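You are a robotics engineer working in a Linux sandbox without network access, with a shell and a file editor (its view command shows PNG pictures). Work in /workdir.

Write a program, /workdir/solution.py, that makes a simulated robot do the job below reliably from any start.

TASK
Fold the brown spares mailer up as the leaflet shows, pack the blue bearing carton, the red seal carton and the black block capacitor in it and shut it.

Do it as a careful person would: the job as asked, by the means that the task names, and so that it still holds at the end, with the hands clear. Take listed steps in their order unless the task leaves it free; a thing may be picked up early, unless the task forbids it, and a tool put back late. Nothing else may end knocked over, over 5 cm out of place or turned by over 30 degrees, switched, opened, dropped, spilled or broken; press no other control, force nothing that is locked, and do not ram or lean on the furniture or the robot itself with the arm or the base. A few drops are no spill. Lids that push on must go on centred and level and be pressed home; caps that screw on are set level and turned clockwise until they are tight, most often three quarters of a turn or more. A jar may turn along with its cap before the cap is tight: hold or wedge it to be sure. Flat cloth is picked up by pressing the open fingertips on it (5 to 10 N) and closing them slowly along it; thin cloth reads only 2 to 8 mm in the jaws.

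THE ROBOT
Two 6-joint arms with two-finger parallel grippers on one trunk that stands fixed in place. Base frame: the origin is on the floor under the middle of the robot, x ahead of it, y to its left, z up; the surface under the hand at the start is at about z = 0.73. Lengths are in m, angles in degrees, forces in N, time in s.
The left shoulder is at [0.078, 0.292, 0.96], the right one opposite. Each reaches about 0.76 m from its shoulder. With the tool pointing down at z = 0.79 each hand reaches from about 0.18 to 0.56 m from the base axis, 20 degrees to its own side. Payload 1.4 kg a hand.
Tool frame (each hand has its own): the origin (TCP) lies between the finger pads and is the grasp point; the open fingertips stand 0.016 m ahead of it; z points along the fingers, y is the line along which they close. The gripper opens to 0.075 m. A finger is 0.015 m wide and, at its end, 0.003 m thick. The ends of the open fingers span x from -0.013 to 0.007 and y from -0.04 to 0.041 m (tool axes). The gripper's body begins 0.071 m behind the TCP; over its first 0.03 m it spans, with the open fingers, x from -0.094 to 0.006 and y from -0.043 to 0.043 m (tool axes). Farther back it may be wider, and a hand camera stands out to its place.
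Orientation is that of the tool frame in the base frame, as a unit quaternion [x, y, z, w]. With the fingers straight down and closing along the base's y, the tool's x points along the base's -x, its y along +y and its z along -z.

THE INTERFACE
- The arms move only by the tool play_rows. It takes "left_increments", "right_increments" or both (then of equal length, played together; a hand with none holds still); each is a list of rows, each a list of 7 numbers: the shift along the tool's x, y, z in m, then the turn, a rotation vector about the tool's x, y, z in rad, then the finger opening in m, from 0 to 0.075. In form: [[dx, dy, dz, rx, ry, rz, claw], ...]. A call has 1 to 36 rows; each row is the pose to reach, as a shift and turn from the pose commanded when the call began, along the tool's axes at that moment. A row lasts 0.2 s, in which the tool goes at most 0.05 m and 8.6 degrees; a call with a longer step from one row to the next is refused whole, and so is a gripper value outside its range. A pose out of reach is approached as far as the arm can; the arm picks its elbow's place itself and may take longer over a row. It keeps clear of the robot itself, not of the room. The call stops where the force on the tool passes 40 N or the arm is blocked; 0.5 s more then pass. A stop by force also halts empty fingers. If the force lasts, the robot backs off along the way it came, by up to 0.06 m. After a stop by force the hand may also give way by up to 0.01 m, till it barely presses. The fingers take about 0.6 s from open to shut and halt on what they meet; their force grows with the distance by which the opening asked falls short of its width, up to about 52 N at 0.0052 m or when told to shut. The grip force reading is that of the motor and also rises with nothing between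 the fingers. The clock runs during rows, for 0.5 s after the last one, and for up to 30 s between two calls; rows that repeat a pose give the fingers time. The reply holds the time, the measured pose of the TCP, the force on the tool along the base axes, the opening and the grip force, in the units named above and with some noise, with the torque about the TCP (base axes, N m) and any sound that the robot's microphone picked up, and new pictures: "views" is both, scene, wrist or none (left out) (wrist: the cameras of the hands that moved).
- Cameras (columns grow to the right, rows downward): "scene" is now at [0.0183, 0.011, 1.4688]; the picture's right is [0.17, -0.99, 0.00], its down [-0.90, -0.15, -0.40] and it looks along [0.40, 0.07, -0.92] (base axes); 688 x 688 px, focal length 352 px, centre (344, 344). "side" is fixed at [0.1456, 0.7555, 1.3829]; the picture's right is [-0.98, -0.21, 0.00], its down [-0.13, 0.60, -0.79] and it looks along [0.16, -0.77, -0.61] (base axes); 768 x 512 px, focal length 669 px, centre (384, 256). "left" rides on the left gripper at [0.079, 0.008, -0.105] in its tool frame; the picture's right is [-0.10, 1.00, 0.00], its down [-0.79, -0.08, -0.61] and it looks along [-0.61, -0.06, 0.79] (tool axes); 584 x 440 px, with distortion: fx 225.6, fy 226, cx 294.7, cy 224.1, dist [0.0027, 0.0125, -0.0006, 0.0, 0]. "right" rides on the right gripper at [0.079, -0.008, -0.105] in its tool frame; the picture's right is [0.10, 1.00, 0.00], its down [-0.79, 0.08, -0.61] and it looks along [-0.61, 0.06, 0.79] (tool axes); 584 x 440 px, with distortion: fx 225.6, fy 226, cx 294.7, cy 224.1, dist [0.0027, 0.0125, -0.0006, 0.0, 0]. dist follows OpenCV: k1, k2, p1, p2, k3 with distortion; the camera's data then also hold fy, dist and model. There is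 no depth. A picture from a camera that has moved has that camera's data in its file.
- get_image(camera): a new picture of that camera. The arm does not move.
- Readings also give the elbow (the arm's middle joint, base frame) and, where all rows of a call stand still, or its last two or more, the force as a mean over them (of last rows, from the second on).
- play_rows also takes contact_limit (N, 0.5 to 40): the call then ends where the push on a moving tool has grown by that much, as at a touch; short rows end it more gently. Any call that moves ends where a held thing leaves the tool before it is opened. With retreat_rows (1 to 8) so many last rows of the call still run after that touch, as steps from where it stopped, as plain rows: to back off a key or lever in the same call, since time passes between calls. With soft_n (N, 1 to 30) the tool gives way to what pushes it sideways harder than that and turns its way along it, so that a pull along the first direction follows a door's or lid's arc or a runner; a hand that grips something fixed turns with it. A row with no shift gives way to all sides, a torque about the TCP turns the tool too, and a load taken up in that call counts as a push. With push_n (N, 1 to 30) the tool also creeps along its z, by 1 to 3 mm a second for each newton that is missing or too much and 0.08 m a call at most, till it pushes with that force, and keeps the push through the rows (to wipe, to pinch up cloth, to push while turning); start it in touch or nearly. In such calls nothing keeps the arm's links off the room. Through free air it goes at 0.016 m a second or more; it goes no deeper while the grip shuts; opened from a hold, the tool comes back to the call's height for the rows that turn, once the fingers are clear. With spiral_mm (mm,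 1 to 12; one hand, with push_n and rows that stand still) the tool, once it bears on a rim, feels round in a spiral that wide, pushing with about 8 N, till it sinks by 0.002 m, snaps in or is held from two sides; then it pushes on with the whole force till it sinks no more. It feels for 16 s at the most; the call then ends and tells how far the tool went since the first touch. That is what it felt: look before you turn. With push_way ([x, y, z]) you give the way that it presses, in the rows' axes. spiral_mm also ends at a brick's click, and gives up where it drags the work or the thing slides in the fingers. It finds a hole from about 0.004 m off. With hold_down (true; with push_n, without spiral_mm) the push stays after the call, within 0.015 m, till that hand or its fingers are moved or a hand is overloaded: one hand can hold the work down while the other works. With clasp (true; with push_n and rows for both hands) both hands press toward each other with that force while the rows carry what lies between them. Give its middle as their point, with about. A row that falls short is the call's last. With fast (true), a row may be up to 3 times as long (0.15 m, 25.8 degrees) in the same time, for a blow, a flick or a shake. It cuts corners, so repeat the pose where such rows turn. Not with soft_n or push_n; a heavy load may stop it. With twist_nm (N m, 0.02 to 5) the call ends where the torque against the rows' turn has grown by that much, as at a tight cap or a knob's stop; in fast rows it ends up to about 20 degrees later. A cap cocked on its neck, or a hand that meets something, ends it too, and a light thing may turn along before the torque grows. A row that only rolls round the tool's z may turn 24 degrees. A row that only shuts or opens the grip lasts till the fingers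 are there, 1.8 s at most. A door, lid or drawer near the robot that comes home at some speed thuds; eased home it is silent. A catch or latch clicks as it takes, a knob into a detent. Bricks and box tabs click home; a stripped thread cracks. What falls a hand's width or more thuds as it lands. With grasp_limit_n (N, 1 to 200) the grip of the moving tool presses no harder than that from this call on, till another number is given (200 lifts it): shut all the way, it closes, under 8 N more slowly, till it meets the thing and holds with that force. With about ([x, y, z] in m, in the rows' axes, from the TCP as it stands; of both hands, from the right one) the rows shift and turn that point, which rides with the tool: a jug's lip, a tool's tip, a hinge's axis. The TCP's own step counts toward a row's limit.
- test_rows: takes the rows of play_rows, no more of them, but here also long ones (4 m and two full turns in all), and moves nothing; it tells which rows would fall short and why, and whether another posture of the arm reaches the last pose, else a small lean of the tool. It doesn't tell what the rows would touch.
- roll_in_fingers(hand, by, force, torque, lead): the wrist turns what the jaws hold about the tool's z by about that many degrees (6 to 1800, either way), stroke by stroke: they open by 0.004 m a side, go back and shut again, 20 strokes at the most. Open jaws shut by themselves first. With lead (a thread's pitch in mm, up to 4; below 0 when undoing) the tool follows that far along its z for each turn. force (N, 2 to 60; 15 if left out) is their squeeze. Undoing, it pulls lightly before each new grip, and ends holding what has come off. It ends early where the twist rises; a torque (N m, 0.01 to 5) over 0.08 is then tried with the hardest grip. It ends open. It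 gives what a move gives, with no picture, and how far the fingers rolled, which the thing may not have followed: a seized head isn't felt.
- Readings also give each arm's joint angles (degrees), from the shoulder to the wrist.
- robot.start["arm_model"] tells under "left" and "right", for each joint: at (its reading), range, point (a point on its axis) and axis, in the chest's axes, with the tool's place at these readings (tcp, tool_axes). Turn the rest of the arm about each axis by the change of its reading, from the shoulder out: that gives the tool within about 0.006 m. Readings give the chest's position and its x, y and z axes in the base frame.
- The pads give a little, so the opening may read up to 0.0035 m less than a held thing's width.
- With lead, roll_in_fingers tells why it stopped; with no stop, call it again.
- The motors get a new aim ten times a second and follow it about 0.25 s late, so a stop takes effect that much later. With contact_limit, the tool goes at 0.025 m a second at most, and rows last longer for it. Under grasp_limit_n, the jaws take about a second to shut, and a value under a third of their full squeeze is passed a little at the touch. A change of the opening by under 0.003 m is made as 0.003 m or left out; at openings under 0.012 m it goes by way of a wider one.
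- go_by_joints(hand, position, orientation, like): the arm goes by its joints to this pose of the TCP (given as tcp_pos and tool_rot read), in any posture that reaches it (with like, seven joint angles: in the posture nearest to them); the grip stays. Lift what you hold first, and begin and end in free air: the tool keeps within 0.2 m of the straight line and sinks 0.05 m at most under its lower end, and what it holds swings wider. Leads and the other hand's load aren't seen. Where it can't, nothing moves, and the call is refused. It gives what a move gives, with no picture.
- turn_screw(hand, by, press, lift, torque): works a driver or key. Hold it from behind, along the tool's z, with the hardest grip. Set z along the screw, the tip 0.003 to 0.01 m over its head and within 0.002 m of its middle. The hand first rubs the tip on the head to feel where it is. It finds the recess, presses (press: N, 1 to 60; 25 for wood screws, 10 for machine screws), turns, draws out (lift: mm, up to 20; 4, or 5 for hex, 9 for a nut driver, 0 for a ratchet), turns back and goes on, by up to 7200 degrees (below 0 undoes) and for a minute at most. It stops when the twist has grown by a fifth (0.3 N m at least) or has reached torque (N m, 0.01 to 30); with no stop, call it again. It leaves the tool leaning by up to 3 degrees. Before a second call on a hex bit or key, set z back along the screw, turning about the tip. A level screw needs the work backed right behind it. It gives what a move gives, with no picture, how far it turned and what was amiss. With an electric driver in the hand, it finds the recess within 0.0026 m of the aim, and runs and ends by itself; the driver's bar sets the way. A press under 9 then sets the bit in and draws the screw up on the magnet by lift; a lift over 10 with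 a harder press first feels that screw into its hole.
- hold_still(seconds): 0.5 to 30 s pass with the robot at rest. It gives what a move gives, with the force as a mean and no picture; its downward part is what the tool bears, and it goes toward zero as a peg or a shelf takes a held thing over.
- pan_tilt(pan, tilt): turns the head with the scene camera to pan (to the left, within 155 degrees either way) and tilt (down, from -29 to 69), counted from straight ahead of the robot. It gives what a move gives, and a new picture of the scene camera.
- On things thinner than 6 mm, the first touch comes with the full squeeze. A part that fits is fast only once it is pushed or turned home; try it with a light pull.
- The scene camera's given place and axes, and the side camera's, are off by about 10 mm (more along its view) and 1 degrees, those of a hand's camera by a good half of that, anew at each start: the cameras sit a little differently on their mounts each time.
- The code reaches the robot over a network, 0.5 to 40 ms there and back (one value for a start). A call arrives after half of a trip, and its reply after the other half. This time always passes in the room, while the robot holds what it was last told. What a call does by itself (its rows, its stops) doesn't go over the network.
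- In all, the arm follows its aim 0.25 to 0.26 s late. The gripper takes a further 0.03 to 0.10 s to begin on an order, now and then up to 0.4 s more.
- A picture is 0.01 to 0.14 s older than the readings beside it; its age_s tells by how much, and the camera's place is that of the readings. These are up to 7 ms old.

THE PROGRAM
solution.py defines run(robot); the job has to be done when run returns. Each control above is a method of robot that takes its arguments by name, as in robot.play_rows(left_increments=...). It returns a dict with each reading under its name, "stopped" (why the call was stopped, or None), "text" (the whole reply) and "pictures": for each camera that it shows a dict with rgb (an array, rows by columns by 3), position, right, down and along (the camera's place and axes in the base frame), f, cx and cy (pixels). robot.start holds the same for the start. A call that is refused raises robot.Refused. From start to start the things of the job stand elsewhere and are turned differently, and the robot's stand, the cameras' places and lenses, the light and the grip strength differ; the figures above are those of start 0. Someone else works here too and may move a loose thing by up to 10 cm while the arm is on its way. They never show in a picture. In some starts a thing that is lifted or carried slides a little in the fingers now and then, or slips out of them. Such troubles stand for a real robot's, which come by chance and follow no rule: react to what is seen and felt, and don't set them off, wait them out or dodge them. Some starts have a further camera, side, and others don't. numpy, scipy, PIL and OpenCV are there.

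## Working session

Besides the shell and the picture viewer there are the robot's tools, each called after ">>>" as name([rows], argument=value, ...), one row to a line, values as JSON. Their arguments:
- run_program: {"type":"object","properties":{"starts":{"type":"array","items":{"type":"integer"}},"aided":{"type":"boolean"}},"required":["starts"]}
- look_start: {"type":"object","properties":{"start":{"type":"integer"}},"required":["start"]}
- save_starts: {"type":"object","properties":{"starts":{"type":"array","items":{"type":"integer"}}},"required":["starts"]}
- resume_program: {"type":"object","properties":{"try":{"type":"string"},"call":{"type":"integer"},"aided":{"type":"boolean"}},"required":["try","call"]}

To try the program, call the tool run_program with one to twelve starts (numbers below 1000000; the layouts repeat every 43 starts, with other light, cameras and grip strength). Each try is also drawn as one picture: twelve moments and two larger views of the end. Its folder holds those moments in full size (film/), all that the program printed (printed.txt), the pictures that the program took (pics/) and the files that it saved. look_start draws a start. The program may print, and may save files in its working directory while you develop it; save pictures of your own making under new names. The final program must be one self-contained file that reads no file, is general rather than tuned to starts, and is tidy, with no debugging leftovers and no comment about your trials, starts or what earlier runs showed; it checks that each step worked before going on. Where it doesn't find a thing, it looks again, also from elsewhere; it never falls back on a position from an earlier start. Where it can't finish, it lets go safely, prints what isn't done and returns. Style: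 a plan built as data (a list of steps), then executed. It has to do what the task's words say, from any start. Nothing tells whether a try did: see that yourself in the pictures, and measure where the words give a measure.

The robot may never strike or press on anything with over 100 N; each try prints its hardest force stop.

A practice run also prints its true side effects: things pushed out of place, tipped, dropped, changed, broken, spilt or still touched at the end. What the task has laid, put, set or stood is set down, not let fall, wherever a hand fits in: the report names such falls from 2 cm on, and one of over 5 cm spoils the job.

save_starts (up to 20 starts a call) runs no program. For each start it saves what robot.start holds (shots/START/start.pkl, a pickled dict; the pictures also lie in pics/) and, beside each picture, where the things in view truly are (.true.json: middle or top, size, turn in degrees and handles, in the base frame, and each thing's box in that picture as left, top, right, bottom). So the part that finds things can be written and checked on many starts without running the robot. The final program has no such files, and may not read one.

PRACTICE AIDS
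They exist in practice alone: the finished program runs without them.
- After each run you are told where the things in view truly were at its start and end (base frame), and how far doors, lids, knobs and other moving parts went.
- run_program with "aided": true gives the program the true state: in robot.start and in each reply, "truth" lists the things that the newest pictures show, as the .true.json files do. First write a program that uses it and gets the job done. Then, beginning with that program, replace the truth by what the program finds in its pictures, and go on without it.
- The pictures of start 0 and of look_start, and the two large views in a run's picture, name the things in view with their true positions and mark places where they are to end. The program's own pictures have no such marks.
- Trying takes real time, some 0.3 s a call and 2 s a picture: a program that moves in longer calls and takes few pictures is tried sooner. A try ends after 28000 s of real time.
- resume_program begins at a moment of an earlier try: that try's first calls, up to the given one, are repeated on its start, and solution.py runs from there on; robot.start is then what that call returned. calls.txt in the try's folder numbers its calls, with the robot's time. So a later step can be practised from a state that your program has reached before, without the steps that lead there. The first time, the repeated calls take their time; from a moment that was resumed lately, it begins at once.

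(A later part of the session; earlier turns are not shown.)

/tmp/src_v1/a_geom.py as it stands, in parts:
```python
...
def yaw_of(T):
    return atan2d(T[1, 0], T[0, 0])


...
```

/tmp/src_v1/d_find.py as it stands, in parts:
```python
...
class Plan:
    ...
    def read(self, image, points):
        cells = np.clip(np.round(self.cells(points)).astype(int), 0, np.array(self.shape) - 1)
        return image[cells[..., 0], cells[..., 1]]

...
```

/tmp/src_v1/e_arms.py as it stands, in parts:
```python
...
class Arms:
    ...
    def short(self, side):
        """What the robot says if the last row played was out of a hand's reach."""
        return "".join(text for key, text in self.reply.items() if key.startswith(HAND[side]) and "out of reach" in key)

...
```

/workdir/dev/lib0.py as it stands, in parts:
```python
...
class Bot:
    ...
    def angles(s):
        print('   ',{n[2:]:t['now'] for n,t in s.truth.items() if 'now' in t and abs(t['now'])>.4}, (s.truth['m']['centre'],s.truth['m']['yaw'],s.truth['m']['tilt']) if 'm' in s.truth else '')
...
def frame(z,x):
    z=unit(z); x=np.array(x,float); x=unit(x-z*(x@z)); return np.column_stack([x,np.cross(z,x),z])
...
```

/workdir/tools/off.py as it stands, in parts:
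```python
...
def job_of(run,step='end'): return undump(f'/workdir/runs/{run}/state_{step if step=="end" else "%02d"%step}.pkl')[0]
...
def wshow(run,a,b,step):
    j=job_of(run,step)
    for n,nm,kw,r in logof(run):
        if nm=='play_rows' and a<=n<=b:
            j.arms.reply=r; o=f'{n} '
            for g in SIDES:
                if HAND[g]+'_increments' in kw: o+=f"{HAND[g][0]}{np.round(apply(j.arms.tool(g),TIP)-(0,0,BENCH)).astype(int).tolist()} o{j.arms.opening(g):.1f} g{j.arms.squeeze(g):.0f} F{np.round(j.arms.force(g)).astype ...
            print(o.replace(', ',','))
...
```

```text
start 272: the program ran to its end; ended at 625 s after 467 calls; force stops 0; side effects: none; picture: runs/125_start272/film.png
truly, at the start (base frame, m): brown spares mailer middle [0.374, 0.055, 0.731], turned -68.0 degrees; blue bearing carton middle [0.268, 0.365, 0.738], turned -29.0 degrees; brown spares mailer inside top [0.378, 0.056, 0.733], turned -68.0 degrees; red seal carton middle [0.443, 0.317, 0.74], turned -168.0 degrees; black block capacitor middle [0.356, -0.275, 0.739], turned -87.0 degrees; brown spares mailer front wall middle [0.297, 0.024, 0.731], turned to 0.0 degrees (shut 90.0, open 0.0); brown spares mailer right front ear middle [0.339, -0.08, 0.731], turned to -0.0 degrees (shut 90.0, open 0.0); brown spares mailer right outer wall middle [0.42, -0.061, 0.731], turned to -0.0 degrees (shut 90.0, open 0.0); brown spares mailer left inner wall middle [0.303, 0.235, 0.731], turned to -0.0 degrees (shut 90.0, open 0.0); brown spares mailer left front ear middle [0.257, 0.129, 0.731], turned to -0.0 degrees (shut 90.0, open 0.0); brown spares mailer left wall top middle [0.315, 0.203, 0.731], turned to -0.0 degrees (shut 90.0, open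 0.0); brown spares mailer right wall top middle [0.433, -0.094, 0.731], turned to -0.0 degrees (shut 90.0, open 0.0); brown spares mailer left outer wall middle [0.328, 0.171, 0.731], turned to -0.0 degrees (shut 90.0, open 0.0); brown spares mailer left back ear middle [0.408, 0.189, 0.731], turned to 0.0 degrees (shut 90.0, open 0.0); brown spares mailer right inner wall middle [0.445, -0.125, 0.731], turned to -0.0 degrees (shut 90.0, open 0.0); brown spares mailer back wall middle [0.451, 0.085, 0.731], turned to -0.0 degrees (shut 90.0, open 0.0)
truly, at the end (base frame, m): brown spares mailer middle [0.377, -0.004, 0.731], turned -89.0 degrees; blue bearing carton middle [0.371, 0.04, 0.741], turned -91.0 degrees; black block capacitor middle [0.376, -0.051, 0.742], turned -179.0 degrees; brown spares mailer right wall top middle [0.379, -0.094, 0.795], turned to 81.4 degrees (shut 90.0, open 0.0); brown spares mailer left wall top middle [0.376, 0.087, 0.795], turned to 80.5 degrees (shut 90.0, open 0.0); brown spares mailer left front ear middle [0.346, 0.086, 0.762], turned to 89.5 degrees (shut 90.0, open 0.0); brown spares mailer right outer wall middle [0.379, -0.097, 0.763], turned to 89.6 degrees (shut 90.0, open 0.0); brown spares mailer right inner wall middle [0.379, -0.09, 0.765], turned to 97.9 degrees (shut 90.0, open 0.0); brown spares mailer left outer wall middle [0.376, 0.09, 0.763], turned to 89.6 degrees (shut 90.0, open 0.0); brown spares mailer left inner wall middle [0.376, 0.083, 0.765], turned to 98.8 degrees (shut 90.0, open 0.0); brown spares mailer right lid wing middle [0.38, -0.08, 0.77], turned to 103.2 degrees (shut 90.0, open 0.0); brown spares mailer left lid wing middle [0.377, 0.075, 0.77], turned to 98.6 degrees (shut 90.0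, open 0.0); brown spares mailer right back ear middle [0.407, -0.093, 0.761], turned to 89.5 degrees (shut 90.0, open 0.0); brown spares mailer left back ear middle [0.404, 0.087, 0.761], turned to 89.5 degrees (shut 90.0, open 0.0); large former block middle [0.32, 0.49, 0.736], turned -8.0 degrees; brown spares mailer lid middle [0.377, -0.004, 0.792], turned to 91.3 degrees (shut 90.0, open 0.0)
truly, parts that move: brown spares mailer front wall turns from 90 (shut) to 0 (open) degrees: 0 at the start, -27.4 to 89.5 on the way, 89.2 at the end; brown spares mailer right front ear turns from 90 (shut) to 0 (open) degrees: -0 at the start, -0 to 170.9 on the way, 89.4 at the end; brown spares mailer right outer wall turns from 90 (shut) to 0 (open) degrees: -0 at the start, -0 to 90.4 on the way, 89.6 at the end; brown spares mailer left inner wall turns from 90 (shut) to 0 (open) degrees: -0 at the start, -0 to 111 on the way, 98.8 at the end; brown spares mailer left front ear turns from 90 (shut) to 0 (open) degrees: -0 at the start, -0 to 172 on the way, 89.5 at the end; brown spares mailer left wall top turns from 90 (shut) to 0 (open) degrees: -0 at the start, -0.1 to 98.2 on the way, 80.5 at the end; brown spares mailer right wall top turns from 90 (shut) to 0 (open) degrees: -0 at the start, -0 to 98.2 on the way, 81.4 at the end; brown spares mailer left outer wall turns from 90 (shut) to 0 (open) degrees: -0 at the start, -5.1 to 90.4 on the way, 89.6 at the end
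5 [56-66] FAIL 369,57,-69 :: move the black block capacitor aside: the hand missed the black block capacitor
UNDONE []

start 273: the program ran to its end; ended at 654 s after 478 calls; force stops 0; side effects: none; picture: runs/125_start273/film.png
truly, at the start (base frame, m): brown spares mailer middle [0.435, -0.141, 0.731], turned -131.0 degrees; blue bearing carton middle [0.668, 0.012, 0.738], turned 7.0 degrees; brown spares mailer inside top [0.438, -0.143, 0.733], turned -131.0 degrees; red seal carton middle [0.475, 0.2, 0.74], turned -75.0 degrees; black block capacitor middle [0.521, -0.442, 0.739], turned 116.0 degrees; brown spares mailer right outer wall middle [0.353, -0.235, 0.731], turned to -0.0 degrees (shut 90.0, open 0.0); brown spares mailer right wall top middle [0.33, -0.262, 0.731], turned to -0.0 degrees (shut 90.0, open 0.0); brown spares mailer right front ear middle [0.299, -0.173, 0.731], turned to -0.0 degrees (shut 90.0, open 0.0); brown spares mailer right inner wall middle [0.308, -0.287, 0.731], turned to -0.0 degrees (shut 90.0, open 0.0); brown spares mailer right back ear middle [0.423, -0.279, 0.731], turned to 0.0 degrees (shut 90.0, open 0.0); brown spares mailer front wall middle [0.372, -0.087, 0.731], turned to 0.0 degrees (shut 90.0, open 0.0); brown spares mailer back wall middle [0.498, -0.195, 0.731], turned to -0.0 degrees (shut 90.0, open 0.0); brown spares mailer right lid wing middle [0.491, -0.327, 0.731], turned to 0.0 degrees (shut 90.0, open 0.0); brown spares mailer lid middle [0.559, -0.248, 0.731], turned to -0.0 degrees (shut 90.0, open 0.0); brown spares mailer left front ear middle [0.446, -0.002, 0.731], turned to -0.0 degrees (shut 90.0, open 0.0); brown spares mailer left outer wall middle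 [0.516, -0.046, 0.731], turned to -0.0 degrees (shut 90.0, open 0.0)
truly, at the end (base frame, m): brown spares mailer middle [0.381, -0.002, 0.731], turned -88.0 degrees; blue bearing carton middle [0.378, 0.042, 0.741], turned 1.0 degrees; brown spares mailer inside top [0.385, -0.002, 0.733], turned -88.0 degrees; black block capacitor middle [0.384, -0.049, 0.742], turned -179.0 degrees; brown spares mailer right wall top middle [0.385, -0.093, 0.795], turned to 80.0 degrees (shut 90.0, open 0.0); brown spares mailer left wall top middle [0.377, 0.088, 0.795], turned to 80.2 degrees (shut 90.0, open 0.0); brown spares mailer right front ear middle [0.355, -0.094, 0.762], turned to 89.5 degrees (shut 90.0, open 0.0); brown spares mailer left front ear middle [0.348, 0.086, 0.762], turned to 89.5 degrees (shut 90.0, open 0.0); brown spares mailer right outer wall middle [0.385, -0.096, 0.763], turned to 89.6 degrees (shut 90.0, open 0.0); brown spares mailer left outer wall middle [0.377, 0.091, 0.763], turned to 89.6 degrees (shut 90.0, open 0.0); brown spares mailer right inner wall middle [0.384, -0.089, 0.765], turned to 99.2 degrees (shut 90.0, open 0.0); brown spares mailer left inner wall middle [0.377, 0.084, 0.765], turned to 99.0 degrees (shut 90.0, open 0.0); brown spares mailer right lid wing middle [0.385, -0.079, 0.77], turned to 103.2 degrees (shut 90.0, open 0.0); large former block middle [0.42, 0.39, 0.736], turned -8.0 degrees; brown spares mailer left lid wing middle [0.379, 0.076, 0.77], turned to 99.1 degrees (shut 90.0, open 0.0); brown spares mailer left back ear middle [0.405, 0.089, 0.761], turned to 89.5 degrees (shut 90.0, open 0.0)
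truly, parts that move: brown spares mailer right outer wall turns from 90 (shut) to 0 (open) degrees: -0 at the start, -0 to 90.4 on the way, 89.6 at the end; brown spares mailer right wall top turns from 90 (shut) to 0 (open) degrees: -0 at the start, -0.1 to 98.2 on the way, 80 at the end; brown spares mailer right front ear turns from 90 (shut) to 0 (open) degrees: -0 at the start, -0 to 172 on the way, 89.5 at the end; brown spares mailer right inner wall turns from 90 (shut) to 0 (open) degrees: -0 at the start, -0 to 109.8 on the way, 99.2 at the end; brown spares mailer right back ear turns from 90 (shut) to 0 (open) degrees: 0 at the start, 0 to 169.6 on the way, 89.4 at the end; brown spares mailer front wall turns from 90 (shut) to 0 (open) degrees: 0 at the start, -27.6 to 89.5 on the way, 89.2 at the end; brown spares mailer back wall turns from 90 (shut) to 0 (open) degrees: -0 at the start, -0 to 138.7 on the way, 91.2 at the end; brown spares mailer right lid wing turns from 90 (shut) to 0 (open) degrees: 0 at the start, -0.4 to 172 on the way, 103.2 at the end
4 [49-59] FAIL 431,-141,-131 :: move the red seal carton aside: the hand missed the red seal carton
21 [360-376] FAIL 383,-2,-91 lid-1 :: pack the black block capacitor: the black block capacitor slipped out
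   bla None
   [408] REACH right row 5 (row 5: the arm would meet the other arm; short by 0.011 m and 0.0 degrees)
   [410] REACH right row 15 (row 15: the arm would meet the other arm; short by 0.03 m and 4.0 degrees)
UNDONE []
```

```bash
cd /workdir && ls runs/125_start268/pics | grep png | sed -n '/^3[6-9]/,$p' | head -50 | tr '\n' ' '; ls runs/125_start268 | tr '\n' ' '; cat > /tmp/t268.py <<'EOF'
exec(open('/workdir/tools/off.py').read())
run='125_start268'
j=job_of(run)
print({p.name:(T[:2,3],round(yaw_of(T))) for p,T in j.places.items()}, j.frame[:3,3])
print({short(n):round(a) for n,a in j.angles.items()})
wshow(run,379,420,'end')
EOF
python3 /tmp/t268.py; sed -n '/def way_to_box/,/def put_in/p;/def square_box/,/def way_to_box/p' src/g_fold.py; sed -n '/    def free(/,/    def find_blank/p' src/f_job.py
```

```text
368_scene.png 369_left.png 370_right.png 373_scene.png 374_left.png 375_right.png 379_scene.png 380_left.png 381_right.png 383_left.png 396_left.png 398_scene.png 399_left.png 400_right.png 402_left.png 415_left.png 417_scene.png 418_left.png 419_right.png 421_right.png 428_scene.png 429_left.png 430_right.png 437_scene.png 438_left.png 439_right.png 441_right.png 444_scene.png 445_left.png 446_right.png 448_scene.png 449_left.png 450_right.png 452_scene.png 453_left.png 454_right.png 459_scene.png 460_left.png 461_right.png 463_right.png 466_scene.png 467_left.png 468_right.png 470_scene.png 471_left.png 472_right.png 474_scene.png 475_left.png 476_right.png 481_scene.png calls.txt film film.png log.pkl look_036.pkl look_038.pkl look_047.pkl look_056.pkl look_064.pkl look_075.pkl look_090.pkl look_102.pkl look_114.pkl look_126.pkl look_130.pkl look_186.pkl look_207.pkl look_213.pkl look_219.pkl look_228.pkl look_236.pkl look_242.pkl look_260.pkl look_302.pkl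 look_307.pkl look_335.pkl look_340.pkl look_346.pkl look_348.pkl look_360.pkl look_364.pkl look_366.pkl look_378.pkl look_382.pkl look_384.pkl look_393.pkl look_402.pkl look_404.pkl look_409.pkl look_413.pkl look_417.pkl look_424.pkl look_426.pkl look_431.pkl look_435.pkl look_439.pkl look_446.pkl look_448.pkl look_453.pkl look_457.pkl look_461.pkl look_468.pkl look_470.pkl look_475.pkl look_479.pkl look_483.pkl look_490.pkl look_492.pkl look_497.pkl look_501.pkl look_505.pkl look_512.pkl look_514.pkl look_519.pkl look_523.pkl look_527.pkl look_534.pkl look_536.pkl look_541.pkl look_545.pkl look_549.pkl look_556.pkl look_558.pkl look_563.pkl look_567.pkl look_571.pkl look_578.pkl pics printed.txt solution.py state_00.pkl state_01.pkl state_02.pkl state_03.pkl state_04.pkl state_05.pkl state_06.pkl state_07.pkl state_08.pkl state_09.pkl state_10.pkl state_11.pkl state_12.pkl state_13.pkl state_14.pkl state_15.pkl state_16.pkl state_17.pkl state_18.pkl state_19.pkl state_20.pkl state_21.pkl state_end.pkl {'black block capacitor': (array([ 368., -118.]), 80)} [385.3  -2.3 730. ]
{'base': 0, 'front': 91, 'back': 92, 'lid': -5, 'tuck': 2, 'feL': 90, 'beL': 90, 'wL': -7, 'oL': 90, 'tL': 85, 'iL': 80, 'feR': 90, 'beR': 100, 'wR': 1, 'oR': 90, 'tR': 87, 'iR': 91}
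379 l[269,272,199] o74.7 g0 F[0,0,0] 
383 r[500,-234,75] o55.5 g0 F[0,0,0] 
385 r[499,-233,38] o55.5 g0 F[0,0,0] 
386 r[497,-233,6] o55.5 g0 F[-1,0,0] 
387 r[497,-233,6] o31.8 g6 F[0,0,0] 
388 r[368,-57,88] o18.6 g0 F[0,0,2] 
394 l[272,271,200] o74.7 g0 F[0,-1,0] 
395 l[271,270,200] o74.7 g0 F[0,1,1] 
396 r[368,-57,88] o0.0 g39 F[0,0,0] 
397 r[368,-57,88] o38.1 g0 F[1,1,0] 
398 r[328,-46,186] o38.1 g0 F[0,1,-1] 
399 r[270,-271,200] o38.1 g0 F[0,0,0] 
403 r[351,14,110] o74.9 g0 F[0,-1,1] 
405 r[270,-270,200] o74.9 g0 F[1,0,0] 
406 l[271,331,240] o74.7 g0 F[0,0,0] r[270,-330,240] o74.9 g0 F[0,0,0] 
410 l[250,129,246] o74.7 g0 F[0,0,-1] r[250,-131,244] o74.9 g0 F[0,0,-1] 
414 r[273,-271,200] o74.9 g0 F[0,0,0] 
418 l[249,129,245] o74.7 g0 F[1,0,0] 
419 l[269,270,200] o74.7 g0 F[1,0,1] 
420 r[274,-272,200] o74.9 g0 F[0,0,0] 
    def square_box(self):
        """Takes the open box back to its place by its front wall, if it has strayed."""
        def grip(z):
            return self.at(side, (side * 32, -HALF_DEPTH, z), leaning(side, 15, 0, 90))

        for _ in range(3):
            self.see_box({"lid": 5})
            distance, angle = apart(self.frame, WORK)
            if distance < 15 and angle < 5:
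                return
            side = LEFT if self.frame[1, 3] > 0 else RIGHT
            self.go(side, (grip(130), 36), grip(44))
            self.pinch(side, CARD, "front wall")
            self.frame = WORK
            self.go(side, grip(45), speed=80, dwell=1)
            self.settle(side, grip(44), 0)
            self.go(side, 30)
            self.go(side, grip(130), ready(side))
        raise Failed("the box does not stay in its place")

    def way_to_box(self, part, grip, goal):
    def way_to_box(self, part, grip, goal):
        """Waypoints that take a part to a pose beside the box, as low as the lid lets the hand pass."""
        side, held = part.side, self.places[part] @ grip
        ways = ([[raised(held, 45), goal]]
                + [[raised(held, 45), shift(y=-side * out) @ between(raised(held, 45), goal, 0.5), goal] for out in (40, 80)]
                + [[raised(held, 70), between(raised(held, 70), ready(side), share), goal] for share in (0.3, 0.6, 1)])
        return next((way for way in ways if self.free_way(side, way, OPEN, walls(self.frame, self.angles))), ways[-1])

    def put_in(self, part):
    def free(self, side, T, opening, things=()):
        """Whether an arm can take a pose without touching the robot's beam or the things."""
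        if spare(side, T) < 5:
            return False
        points = np.vstack([apply(P, solid.points) for solid, P in arm_solids(side, T, opening)])
        return BEAM.gap(np.eye(4), points) > 15 and all(solid.gap(P, points) > gap for solid, P, gap in things)

    def free_way(self, side, poses, opening, things):
        """Whether an arm is free all the way from pose to pose."""
        steps = (between(A, B, share) for A, B in zip(poses, poses[1:])
                 for share in np.linspace(0, 1, 2 + int(max(np.divide(apart(A, B), (25, 10)))))[1:-1])
        return all(self.free(side, T, opening, things) for T in chain(poses, steps))

    def withdraw(self, side):
        """A hand lets go and backs away."""
        T = self.arms.tool(side)
        self.holds.pop(side, None)
        self.go(side, (T, self.arms.opening(side)), may_stop=True)
        if self.arms.squeeze(side) > 3 or self.arms.opening(side) < 15:
            self.go(side, min(self.arms.opening(side) + 38, OPEN), grasp_limit_n=HARD, may_stop=True)
        if T[2, 3] < BENCH + 170:
            self.go(side, raised(T @ shift(z=-80), 30), speed=100, may_stop=True)
        self.go(side, ready(side), may_stop=True)

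    def recover(self):
        for side in SIDES:
            if side not in self.holds:
                self.withdraw(side)

    def let_go(self):
        for side in SIDES:
            self.withdraw(side)

    # ---- looking round

    def find_blank(self):
```

View /workdir/runs/125_start268/film.png

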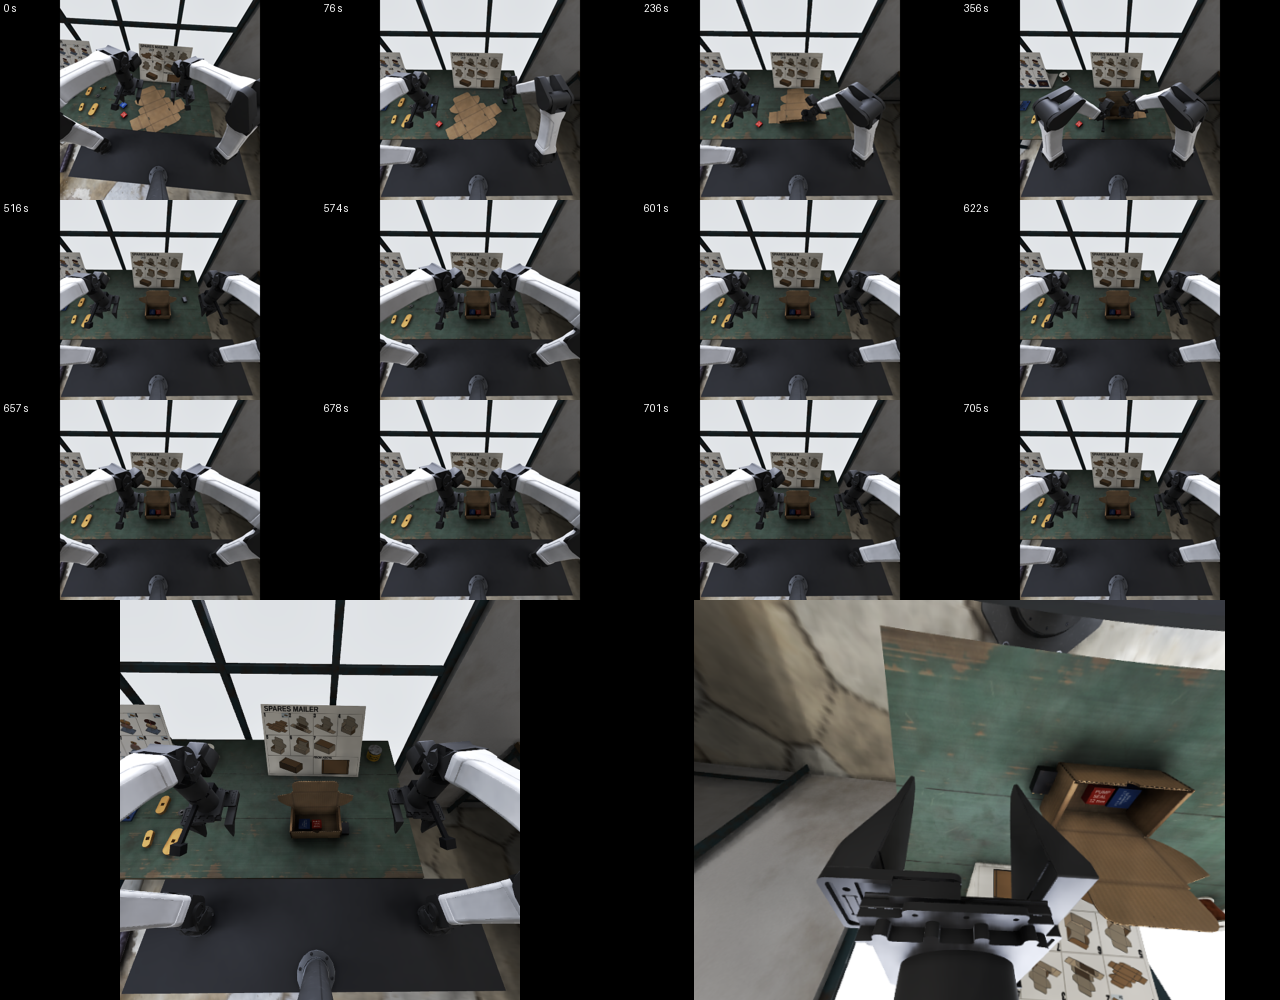

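```bash
cd /workdir && sed -n '80,200p' dev/hook.py; sed -n '/    def goal(/,/    def drag_ways/p' src/f_job.py; sed -n '/def see_box/,/def dither/p;/def pinch/,/def astride/p' src/*.py; grep -n "^HALF\|^CARD\|^LEFT\|HALF_LENGTH\|HALF_WIDTH" src/a_geom.py src/b_model.py | head; sed -n '/^def walls/,/^class Job/p' src/*.py
```

```text
    return out
Job.locate = _spylocate
_flat = Bench.find_flat
def _spyflat(job):
    _flat(job); m = job.arms.robot.now().get('m')
    if m: job.gauge = job.frame @ inv(on_bench(m['centre'][0] * 1e3, m['centre'][1] * 1e3, m['yaw']))
    if NOTES(job.stepno): print('   flat', state(job))
Bench.find_flat = _spyflat
CHEAT = False
NOTES = lambda i: False
_views = Bench.views
def _spyviews(job, *a, **k):
    V = _views(job, *a, **k); spy = job.arms.robot
    if KEEP and job.stepno >= KEEP[0]: dump(dict(views=V, frame=job.frame, angles=dict(job.angles), truth=spy.now(), step=job.stepname, creases=getattr(job, 'creases', {}), gauge=getattr(job, 'gauge', None), caller=sys._getframe(1).f_code.co_name), f'look_{spy.n:03d}.pkl')
    return V
Bench.views = _spyviews
RESUME = None; STOP = None; KEEP = (2,); EXTRA = None
class Halt(Exception): pass
def _wrap(i, name, step):
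    def action(job, *arguments):
        spy = job.arms.robot; job.stepno, job.stepname = i, name
        rep = job.arms.reply; job.arms.reply = {k: v for k, v in rep.items() if k != 'pictures'}
        if not job.attempt: dump((job, spy.n), f'state_{i:02d}.pkl', spy)
        if i == STOP: raise Halt()
        n0 = spy.n
        try: step(job, *arguments)
        except Exception as e:
            if not isinstance(e, Failed): print(traceback.format_exc()[-400:])
            _spyviews(job); print(f'{i} [{n0}-{spy.n}] FAIL', state(job), end=' :: ')
            if not RETRY(i): print(e); raise Halt()
            raise
        if VERBOSE(i) and spy.n > n0: print(f'{i} [{n0}] {name[:20]}: {job.__dict__.pop("seen", "")}')
    return action
def run(robot):
    spy = Spy(robot); first = 0
    if robot.start['t'] > 0.5:
        import glob
        for fn in sorted(glob.glob('/workdir/runs/*/state_[0-9][0-9].pkl'), reverse=True):
            try: job, n = undump(fn, spy)
            except Exception: continue
            r = job.arms.reply
            if abs(r['t'] - robot.start['t']) < 0.6 and all(norm(np.subtract(r[k], robot.start[k])) < 0.002 for k in ('left_tcp_pos', 'right_tcp_pos')): break
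        else: raise RuntimeError('no state')
        first = [s[0] for s in PLAN].index(job.stepname) if job.stepname in [s[0] for s in PLAN] else int(fn[-6:-4])
        print('resume', fn[14:], first); spy.n = n; job.arms.reply = robot.start
    else: job = Job(spy)
    for k, v in Job(spy).__dict__.items(): job.__dict__.setdefault(k, v)
    PLAN[:] = [(name, _wrap(i, name, step), *a) for i, (name, step, *a) in enumerate(PLAN)]
    try: print('UNDONE', execute(job, first)[:1])
    except Halt: pass
    except Exception: print(traceback.format_exc()[-600:])
    if EXTRA: EXTRA(job)
    _spyviews(job); job.arms.reply = {k: v for k, v in job.arms.reply.items() if k != 'pictures'}
    dump((job, spy.n), 'state_end.pkl', spy); pickle.dump(spy.log, open('log.pkl', 'wb'))
VERBOSE = lambda i: i > 5
RETRY = lambda i: True
NOTECAMS = ('scene',)
_si = Job.sight_inside
def _sit(job, part):
    p = _si(job, part)
    if p is None or abs(p[0, 3] - part.slots[1]) > 8 or abs(p[1, 3]) > 8: print('  ', part.name[:3], None if p is None else p[:2, 3])
    return p
Job.sight_inside = _sit
    def goal(self):
        return on_bench(np.clip(self.span()[0] + 75, 365, 410), 0, -90)

    def drag_path(self):
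        """Poses of the blank on its way to where it is folded, short of what stands behind it."""
        start, goal = (T @ shift(*MIDDLE) for T in (self.frame, self.goal()))
        distance, angle = apart(start, goal)
        path = [between(start, goal, share) @ shift(*-MIDDLE)
                for share in np.linspace(0, 1, 2 + int(max(distance / 25, angle / 9)))]
        limit = max(self.span()[1] - 15, *(np.vstack(footprint(T))[:, 0].max() for T in (path[0], path[-1])))
        return [shift(x=min(0, limit - np.vstack(footprint(T))[:, 0].max())) @ T for T in path]

    def drag_ways(self, side, path):
    def see_box(self, creases, **options):
        """Locates the box with the hands clear of it, from other postures if need be, and makes sure that it is there."""
        for lookout in (None, aside, ready):
            if lookout:
                self.both(lambda side: [lookout(side)], dwell=1)
            scene = self.locate(creases, **options)
            if silhouette(scene, self.frame, self.angles)[0] > 0.4:
                return
        raise Failed("the box is not to be seen")

    def dither(self, size):
    def pinch(self, side, thickness, what, **options):
        opening = self.close(side, **options)
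        expect(thickness - 2 < opening < thickness + 2, f"the {HAND[side]} hand missed the {what}")

    # ---- the front wall

    def astride(self, side, opening, tilt=0, height=0, press=0, y=-45):
src/a_geom.py:15:LEFT, RIGHT = -1, 1
src/b_model.py:3:CARD = 3.0
src/b_model.py:4:HALF_WIDTH, HALF_DEPTH, WALL_TOP = 93.3, 51.6, 64.5
src/b_model.py:36:    panels = {"base": Panel(oblong(-HALF_WIDTH, HALF_WIDTH, -HALF_DEPTH, HALF_DEPTH))}
src/b_model.py:46:                ("outer", oblong(HALF_WIDTH, 156.3, -52.6, 52.6), "base", HALF_WIDTH),
def walls(frame, angles):
    return [(PANELS[name].solid, frame @ T, 22) for name, T in unfold(angles).items()
            if apply(T, PANELS[name].solid.corners)[:, 2].max() > 10]


def apart(A, B):
    """The distance and the angle between two poses."""
    return norm((A - B)[:3, 3]), norm(turn_of(inv(A) @ B))


class Bench:
    """What is where on the bench, and how to get the blank and the parts into place."""

    def __init__(self, robot):
        self.arms = Arms(robot)
        self.frame, self.angles = WORK, dict.fromkeys(PANELS, 0.0)
        self.places, self.holds = {}, {}
        self.attempt = 0
        self.plan = whole_bench(5)
        self.top = self.clear = np.zeros(self.plan.shape, bool)

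    def at(self, side, point, R, force=None, offset=TIP):
        """A tool pose given in the mailer's frame, pushing with a force."""
        T = self.frame @ placed(point, R, offset)
        return T if force is None else loaded(side, T, self.frame[:3, :3] @ force, offset)

    def go(self, side, *waypoints, **options):
        return self.arms.move({side: waypoints}, **options)

    def settle(self, side, T, opening):
        """Goes to a pose in free air and makes up for what the joints' friction leaves."""
        self.go(side, (T, opening), dwell=1)
        for _ in range(2):
            miss = (T - self.arms.tool(side))[:3, 3]
            if 1.5 < norm(miss) < 12:
                self.go(side, shift(*miss) @ self.arms.aim(side), dwell=1)

    def both(self, path, **options):
        return self.arms.move({side: path(side) for side in SIDES}, **options)

    def close(self, side, limit=HARD):
        """Shuts the fingers till they rest, and returns their opening."""
        for _ in range(5):
            self.go(side, 0, grasp_limit_n=limit, may_stop=True)
            if self.arms.squeeze(side) > 0.5 * min(limit, 30) or self.arms.opening(side) < 1:
                break
        return self.arms.opening(side)

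    def press(self, side, force):
        """Bears down with a force, going by what is felt."""
        for _ in range(3):
            missing = force - self.arms.force(side)[2]
            if abs(missing) > 2.5:
                self.go(side, loaded(side, self.arms.aim(side), -missing * UP), dwell=1, may_stop=True)

    def views(self, cameras=(SCENE, *SIDES)):
        return [self.arms.view(camera) for camera in cameras]

    def free(self, side, T, opening, things=()):
        """Whether an arm can take a pose without touching the robot's beam or the things."""
        if spare(side, T) < 5:
            return False
        points = np.vstack([apply(P, solid.points) for solid, P in arm_solids(side, T, opening)])
        return BEAM.gap(np.eye(4), points) > 15 and all(solid.gap(P, points) > gap for solid, P, gap in things)

    def free_way(self, side, poses, opening, things):
        """Whether an arm is free all the way from pose to pose."""
        steps = (between(A, B, share) for A, B in zip(poses, poses[1:])
                 for share in np.linspace(0, 1, 2 + int(max(np.divide(apart(A, B), (25, 10)))))[1:-1])
        return all(self.free(side, T, opening, things) for T in chain(poses, steps))

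    def withdraw(self, side):
        """A hand lets go and backs away."""
        T = self.arms.tool(side)
        self.holds.pop(side, None)
        self.go(side, (T, self.arms.opening(side)), may_stop=True)
        if self.arms.squeeze(side) > 3 or self.arms.opening(side) < 15:
            self.go(side, min(self.arms.opening(side) + 38, OPEN), grasp_limit_n=HARD, may_stop=True)
        if T[2, 3] < BENCH + 170:
            self.go(side, raised(T @ shift(z=-80), 30), speed=100, may_stop=True)
        self.go(side, ready(side), may_stop=True)

    def recover(self):
        for side in SIDES:
            if side not in self.holds:
                self.withdraw(side)

    def let_go(self):
        for side in SIDES:
            self.withdraw(side)

    # ---- looking round

    def find_blank(self):
        self.both(lambda side: [(aside(side), OPEN)], grasp_limit_n=HARD)
        for pan, tilt in ((0, 58), (-20, 55), (20, 55), (0, 45)):
            self.arms.call("pan_tilt", pan=pan, tilt=tilt)
            self.arms.hues.clear()
            frame = find_blank(self.arms.view(SCENE))
            if frame is not None:
                self.frame = frame
                return
        raise Failed("the blank is not to be seen")

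    def calibrate(self):
        """Looks at the blank from many postures, to learn where hands and cameras really are."""
        calibration = self.arms.calibration
        views = self.views()
        for (x, y, z), tilt, lean in CALIBRATION_POSES:
            self.both(lambda side: [WORK @ placed((side * x, y, z), rx(tilt) @ leaning(side, *lean))], dwell=2)
            views += self.views(SIDES)
        self.both(lambda side: [aside(side)], dwell=2)
        views += self.views([SCENE])
        before, after = find_blank(views[0]), find_blank(views[-1])
        expect(before is not None and after is not None, "the blank is not to be seen")
        expect(max(apart(before, after)) < 3, "the blank was moved")
        calibration.frames.append(after)
        earlier = list(calibration.sightings)
        for search in (40, 0):
            calibration.sightings = list(earlier)
            for view in views:
                view.pose = calibration.camera(view.camera, view.given, view.reading)
                seen_from, fit = sight_blank(view, calibration.frames[-1], search * (view.camera != SCENE))
                if fit.share > 0.45 and fit.support > 25:
                    calibration.add(view, seen_from, fit.covariance)
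            misses = calibration.solve()[len(earlier):]
        self.frame = calibration.frames[-1]
        for camera in CAMERAS:
            self.arms.hues[camera] = measure_hues([view for view in views if view.camera == camera], self.frame)
        expect((misses < 2.5).sum() >= 14, "the pictures of the blank do not agree")

    def find_parts(self, parts):
        """Finds parts anywhere on the bench, from other postures if need be.  Returns the views."""
        found, taken = dict.fromkeys(parts, (0, None)), []
        for (x, y, z), enough in LOOKOUTS:
            self.both(lambda side: [placed((x, -y * side, z), DOWN)], dwell=2)
            views = self.views()
            taken += views
            found.update({part: max(best, part.search(views), key=lambda pair: pair[0])
                          for part, best in found.items() if best[0] < enough})
            missing = [part for part, (score, _) in found.items() if score < enough]
            if not missing:
                self.places.update({part: place for part, (_, place) in found.items()})
                return taken
        raise Failed(f"the {missing[0].name} is not to be seen")

    def survey(self):
        """Finds the parts and maps the bench top."""
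        plan, views = self.plan, self.find_parts(PARTS)
        bare = np.any([(view.benchness(colours) > 0.75) & shown for view in views
                       for colours, shown in [view.plan(plan.grid)]], axis=0)
        bare = cv2.medianBlur(bare.astype(np.uint8), 3)
        _, labels, stats, _ = cv2.connectedComponentsWithStats(cv2.morphologyEx(bare, cv2.MORPH_OPEN, np.ones((3, 3))))
        points = plan.grid[(labels > 0) & (stats[labels, cv2.CC_STAT_AREA] * plan.step ** 2 > 2e4)][:, :2]
        expect(len(points), "the bench is not to be seen")
        ours = plan.mask(footprint(self.frame) + [part.footprint(T) for part, T in self.places.items()], 15)
        self.top = plan.mask([points[ConvexHull(points).vertices]])
        self.clear = self.top & (ours | (bare > 0))

    def span(self):
        """From where to where the bench is clear straight ahead of the robot."""
        ahead, xs = np.abs(self.plan.y[0]) < 140, self.plan.x[:, 0]
        edge = xs[(self.top[:, ahead].mean(1) > 0.5).argmax()]
        return edge, xs[((self.clear[:, ahead].mean(1) < 0.65) & (xs > edge + 300) | (xs == xs[-1])).argmax()]

    # ---- the parts

    def obstacles(self, but=None):
        """The bodies that stand on the bench, each with its pose and the gap to keep from it."""
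        return [(part.solid, T, 7) for part, T in self.places.items() if part is not but] + walls(self.frame, self.angles)

    def grips(self, part, place, any_way=False):
        """The ways in which the part's hand can take it, as a pose in the part's frame and a width, the easiest
        first.  To be packed, it must be taken squarely across its first size with the hand at the packing tilt."""
        side, things = part.side, self.obstacles(part) + ([] if any_way else walls(WORK, OPEN_BOX))
        for askew, tilt in product((0, 12, -12), GRIP_TILTS) if any_way else [(0, PACK_TILT)]:
            grips = [(placed((0, 0, 2.5 + 6.5 * abs(sind(tilt))), rz(yaw + askew) @ rx(tilt) @ leaning(side)),
                      part.size[yaw // 90 % 2])
                     for yaw in range(0, 360, 90 if any_way else part.period)]
            for grip, width in sorted(grips, key=lambda pair: apart(ready(side), place @ pair[0])[1]):
                if self.free_way(side, [place @ grip, raised(place @ grip, 70), ready(side)], width + SLACK, things):
                    yield grip, width

    def handy(self, part, place):
        return next(self.grips(part, place), None) is not None

    def reach_for(self, part, any_way=False):
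        """Brings the hand over a part, looking for it from just above or, where glare hides it, from afar.
        Returns the grip and its width, or None if the hand cannot take the part as it lies."""
        side, confirmed = part.side, False
        for _ in range(4):
            place = self.places[part]
            grip, width = next(self.grips(part, place, any_way), (None, 0))
            if grip is None:
                return None
            self.go(side, (raised(place @ grip, 70), width + SLACK), dwell=2)
            seen = part.sight(*self.views([side]), place)
            if seen is None and confirmed:
                return grip, width
            if seen is None:
                self.go(side, ready(side))
                self.find_parts([part])
                confirmed = apart(place, self.places[part])[0] < 10
                continue
            turned = wrap(yaw_of(seen) - yaw_of(place), part.period)
            self.places[part] = on_bench(*seen[:2, 3], yaw_of(place) + turned)
            if apart(place, seen)[0] < 15 and abs(turned) < 12:
                return grip, width
        raise Failed(f"the {part.name} is not where it was seen")

    def take(self, part, any_way=False):
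        """Picks a part up, after laying it handier if it is to be packed and cannot be taken so.  Returns the grip."""
        side, hold = part.side, self.reach_for(part, any_way)
        if hold is None and not any_way:
            self.go(side, ready(side))
            self.move_aside(part)
            hold = self.reach_for(part)
        expect(hold, f"the {part.name} lies where the hand cannot take it")
        grip, width = hold
        T = self.places[part] @ grip
        self.settle(side, raised(T, 32), width + SLACK)
        down = self.go(side, raised(self.arms.aim(side), -32), speed=25, contact_limit=6, may_stop=True)
        opening = self.close(side, GENTLE) if down or self.arms.tool(side)[2, 3] < T[2, 3] + 4 else 0
        if not any(-4 < opening - size < 4 + 3 * any_way for size in (width, part.size[2])):
            self.go(side, width + SLACK)
            self.go(side, raised(T, 70))
            raise Failed(f"the hand missed the {part.name}")
        return grip

    def carry(self, part, *waypoints, **options):
        opening = self.arms.opening(part.side)
        done = self.go(part.side, *waypoints, may_stop=True, laden=True, **options)
        expect((done or "contact_limit" in options) and self.arms.opening(part.side) > opening - 7, f"the {part.name} slipped out")
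        return done

    def room(self, part):
        """Where on the bench a part is out of the way of all that happens to the blank."""
        plan, frames = self.plan, self.drag_path() + [on_bench(x, 0, -90) for x in (310, 350, 385)]
        swept = [shape for frame in frames for shape in footprint(frame)] + [np.array(oblong(345, 445, -320, 320))]
        return ~plan.mask(swept, 50) & (-part.side * plan.y > 205) & (np.hypot(plan.x - 60, plan.y + 300 * part.side) < 560)

    def ways_aside(self, part, grip):
        """Places where a part is in nobody's way and handy for packing, the best first, each with the way there."""
        side, plan, start = part.side, self.plan, self.places[part]
        others = plan.mask([other.footprint(T) for other, T in self.places.items() if other is not part])
        crowding = np.maximum(60 - plan.distance(~self.clear), 0) * 2 + np.maximum(80 - plan.distance(others), 0) * 2
        cost = (np.hypot(plan.x - start[0, 3], plan.y - start[1, 3]) * 0.1 + crowding + 2 * plan.distance(self.room(part))
                + np.maximum(np.abs(np.hypot(plan.x - 60, plan.y + 300 * side) - 410) - 110, 0))

        def takeable(place):
            """The other parts that can be taken while this one lies at a place: squarely, if their turn has been."""
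            self.places[part] = place
            parts = {other for other, T in self.places.items() if other is not part
                     and next(self.grips(other, T, any_way=PARTS.index(other) > PARTS.index(part)), None)}
            self.places[part] = start
            return parts

        before = takeable(shift(x=-1000))
        for i, turned in product(np.argsort(cost, axis=None)[:900:6], (0, 45, -45, 90, -90)):
            x, y = plan.x.flat[i], plan.y.flat[i]
            place = on_bench(x, y, atan2d(y + 300 * side, x - 60) - atan2d(*-grip[1::-1, 0]) + turned)
            way = [raised(between(start, place, share) @ grip, 35) for share in np.linspace(0, 1, 5)]
            if (self.free(side, place @ grip, OPEN, self.obstacles(part)) and self.handy(part, place)
                    and self.free_way(side, way[1:] + [raised(place @ grip, 70), ready(side)], OPEN, walls(self.frame, self.angles))
                    and takeable(place) >= before):
                yield place, way

    def move_aside(self, part):
        """Puts a part where it is in nobody's way and handy for packing, unless it lies so already."""
        side = part.side
        out_of_the_way = self.plan.read(self.plan.distance(self.room(part)), self.places[part][:3, 3]) < 12
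        if out_of_the_way and self.handy(part, self.places[part]):
            return
        grip = self.take(part, any_way=True)
        place, way = next(self.ways_aside(part, grip), (self.places[part], []))
        self.carry(part, *way, raised(place @ grip, 10), speed=120)
        self.places[part] = place
        self.go(side, place @ grip, speed=25, contact_limit=4, may_stop=True)
        self.go(side, self.arms.opening(side) + SLACK)
        self.go(side, raised(place @ grip, 70), ready(side))
        expect(way, f"there is no room for the {part.name}")

    # ---- squaring the blank

    def goal(self):
        return on_bench(np.clip(self.span()[0] + 75, 365, 410), 0, -90)

    def drag_path(self):
        """Poses of the blank on its way to where it is folded, short of what stands behind it."""
        start, goal = (T @ shift(*MIDDLE) for T in (self.frame, self.goal()))
        distance, angle = apart(start, goal)
        path = [between(start, goal, share) @ shift(*-MIDDLE)
                for share in np.linspace(0, 1, 2 + int(max(distance / 25, angle / 9)))]
        limit = max(self.span()[1] - 15, *(np.vstack(footprint(T))[:, 0].max() for T in (path[0], path[-1])))
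        return [shift(x=min(0, limit - np.vstack(footprint(T))[:, 0].max())) @ T for T in path]

    def drag_ways(self, side, path):
        """For each place where a hand may press on the blank, its poses for as far as it can follow the path."""
        things, inland = self.obstacles(), self.plan.distance(~self.top)
        for point in TOUCHES:
            way = (placed(p, WORK[:3, :3] @ rx(np.interp(p[0], (350, 620), (0, 35))) @ leaning(side, 20))
                   for p in (apply(T, (*point, CARD)) for T in path))
            yield list(takewhile(lambda T: self.plan.read(inland, apply(T, TIP)) > 10 and self.free(side, T, 0, things), way))

    def best_drag(self, path):
        """The ways of both hands that get the blank farthest along its path."""
        def abreast(poses):
            return poses[0][1, 3] - poses[1][1, 3] > 130

        pairs = (list(takewhile(abreast, zip(*ways))) for ways in product(*(self.drag_ways(side, path) for side in SIDES)))
        best = max(pairs, key=lambda pair: len(pair) and len(pair) - abs(apart(*pair[0])[0] - 270) / 150)
        expect(len(best) > 1, "the hands cannot drag the blank")
        return dict(zip(SIDES, zip(*best)))

    def drag(self, ways):
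        """Both hands press on the blank and take it along, correcting their lag and their push at each waypoint."""
        def onward(side, a, b):
            A, B = ways[side][a], ways[side][b]
            catch_up = shift(*np.clip(0.7 * (A - self.arms.tool(side))[:2, 3], -12, 12))
            return [loaded(side, catch_up @ B @ inv(A) @ self.arms.aim(side), 0.8 * (self.arms.force(side)[2] - 8) * UP)]

        self.both(lambda side: [(raised(ways[side][0], 60), 0), raised(ways[side][0], 10)])
        self.both(lambda side: [ways[side][0]], speed=30)
        stops = [0, 0, *range(len(ways[LEFT])), -1, -1]
        for a, b in zip(stops, stops[1:]):
            if not self.both(lambda side: onward(side, a, b), speed=80, may_stop=True):
                break
        self.both(lambda side: [self.arms.tool(side), raised(self.arms.tool(side), 60)], speed=80)

    def find_flat(self):
        """Finds the flat blank anew."""
        views = self.views()
        frame = find_blank(views[0])
        expect(frame is not None, "the blank is not to be seen")
        fit = EdgeFit(views, lambda v: (frame @ nudge((v[0], v[1], 0, 0, 0, v[2])), self.angles), (10, 10, 3), (8, 5, 4, 4))
        self.frame = fit.frame

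    def square_blank(self):
        """Drags the blank with the fingertips to the middle of the bench, its lid away from the robot."""
        for slack in (1, 1, 1, 1, 1.25, 1.5, 1.75, 2):
            self.both(lambda side: [aside(side)], dwell=1)
            self.find_flat()
            distance, angle = apart(self.frame, self.goal())
            if distance < 12 * slack and angle < 4 * slack:
                return
            self.drag(self.best_drag(self.drag_path()))
        raise Failed("the blank does not stay where it is dragged")
HOLD = 22
SIDE_FLAPS = list(product(("outer", "top", "inner"), SIDES))


class Job(Bench):
```

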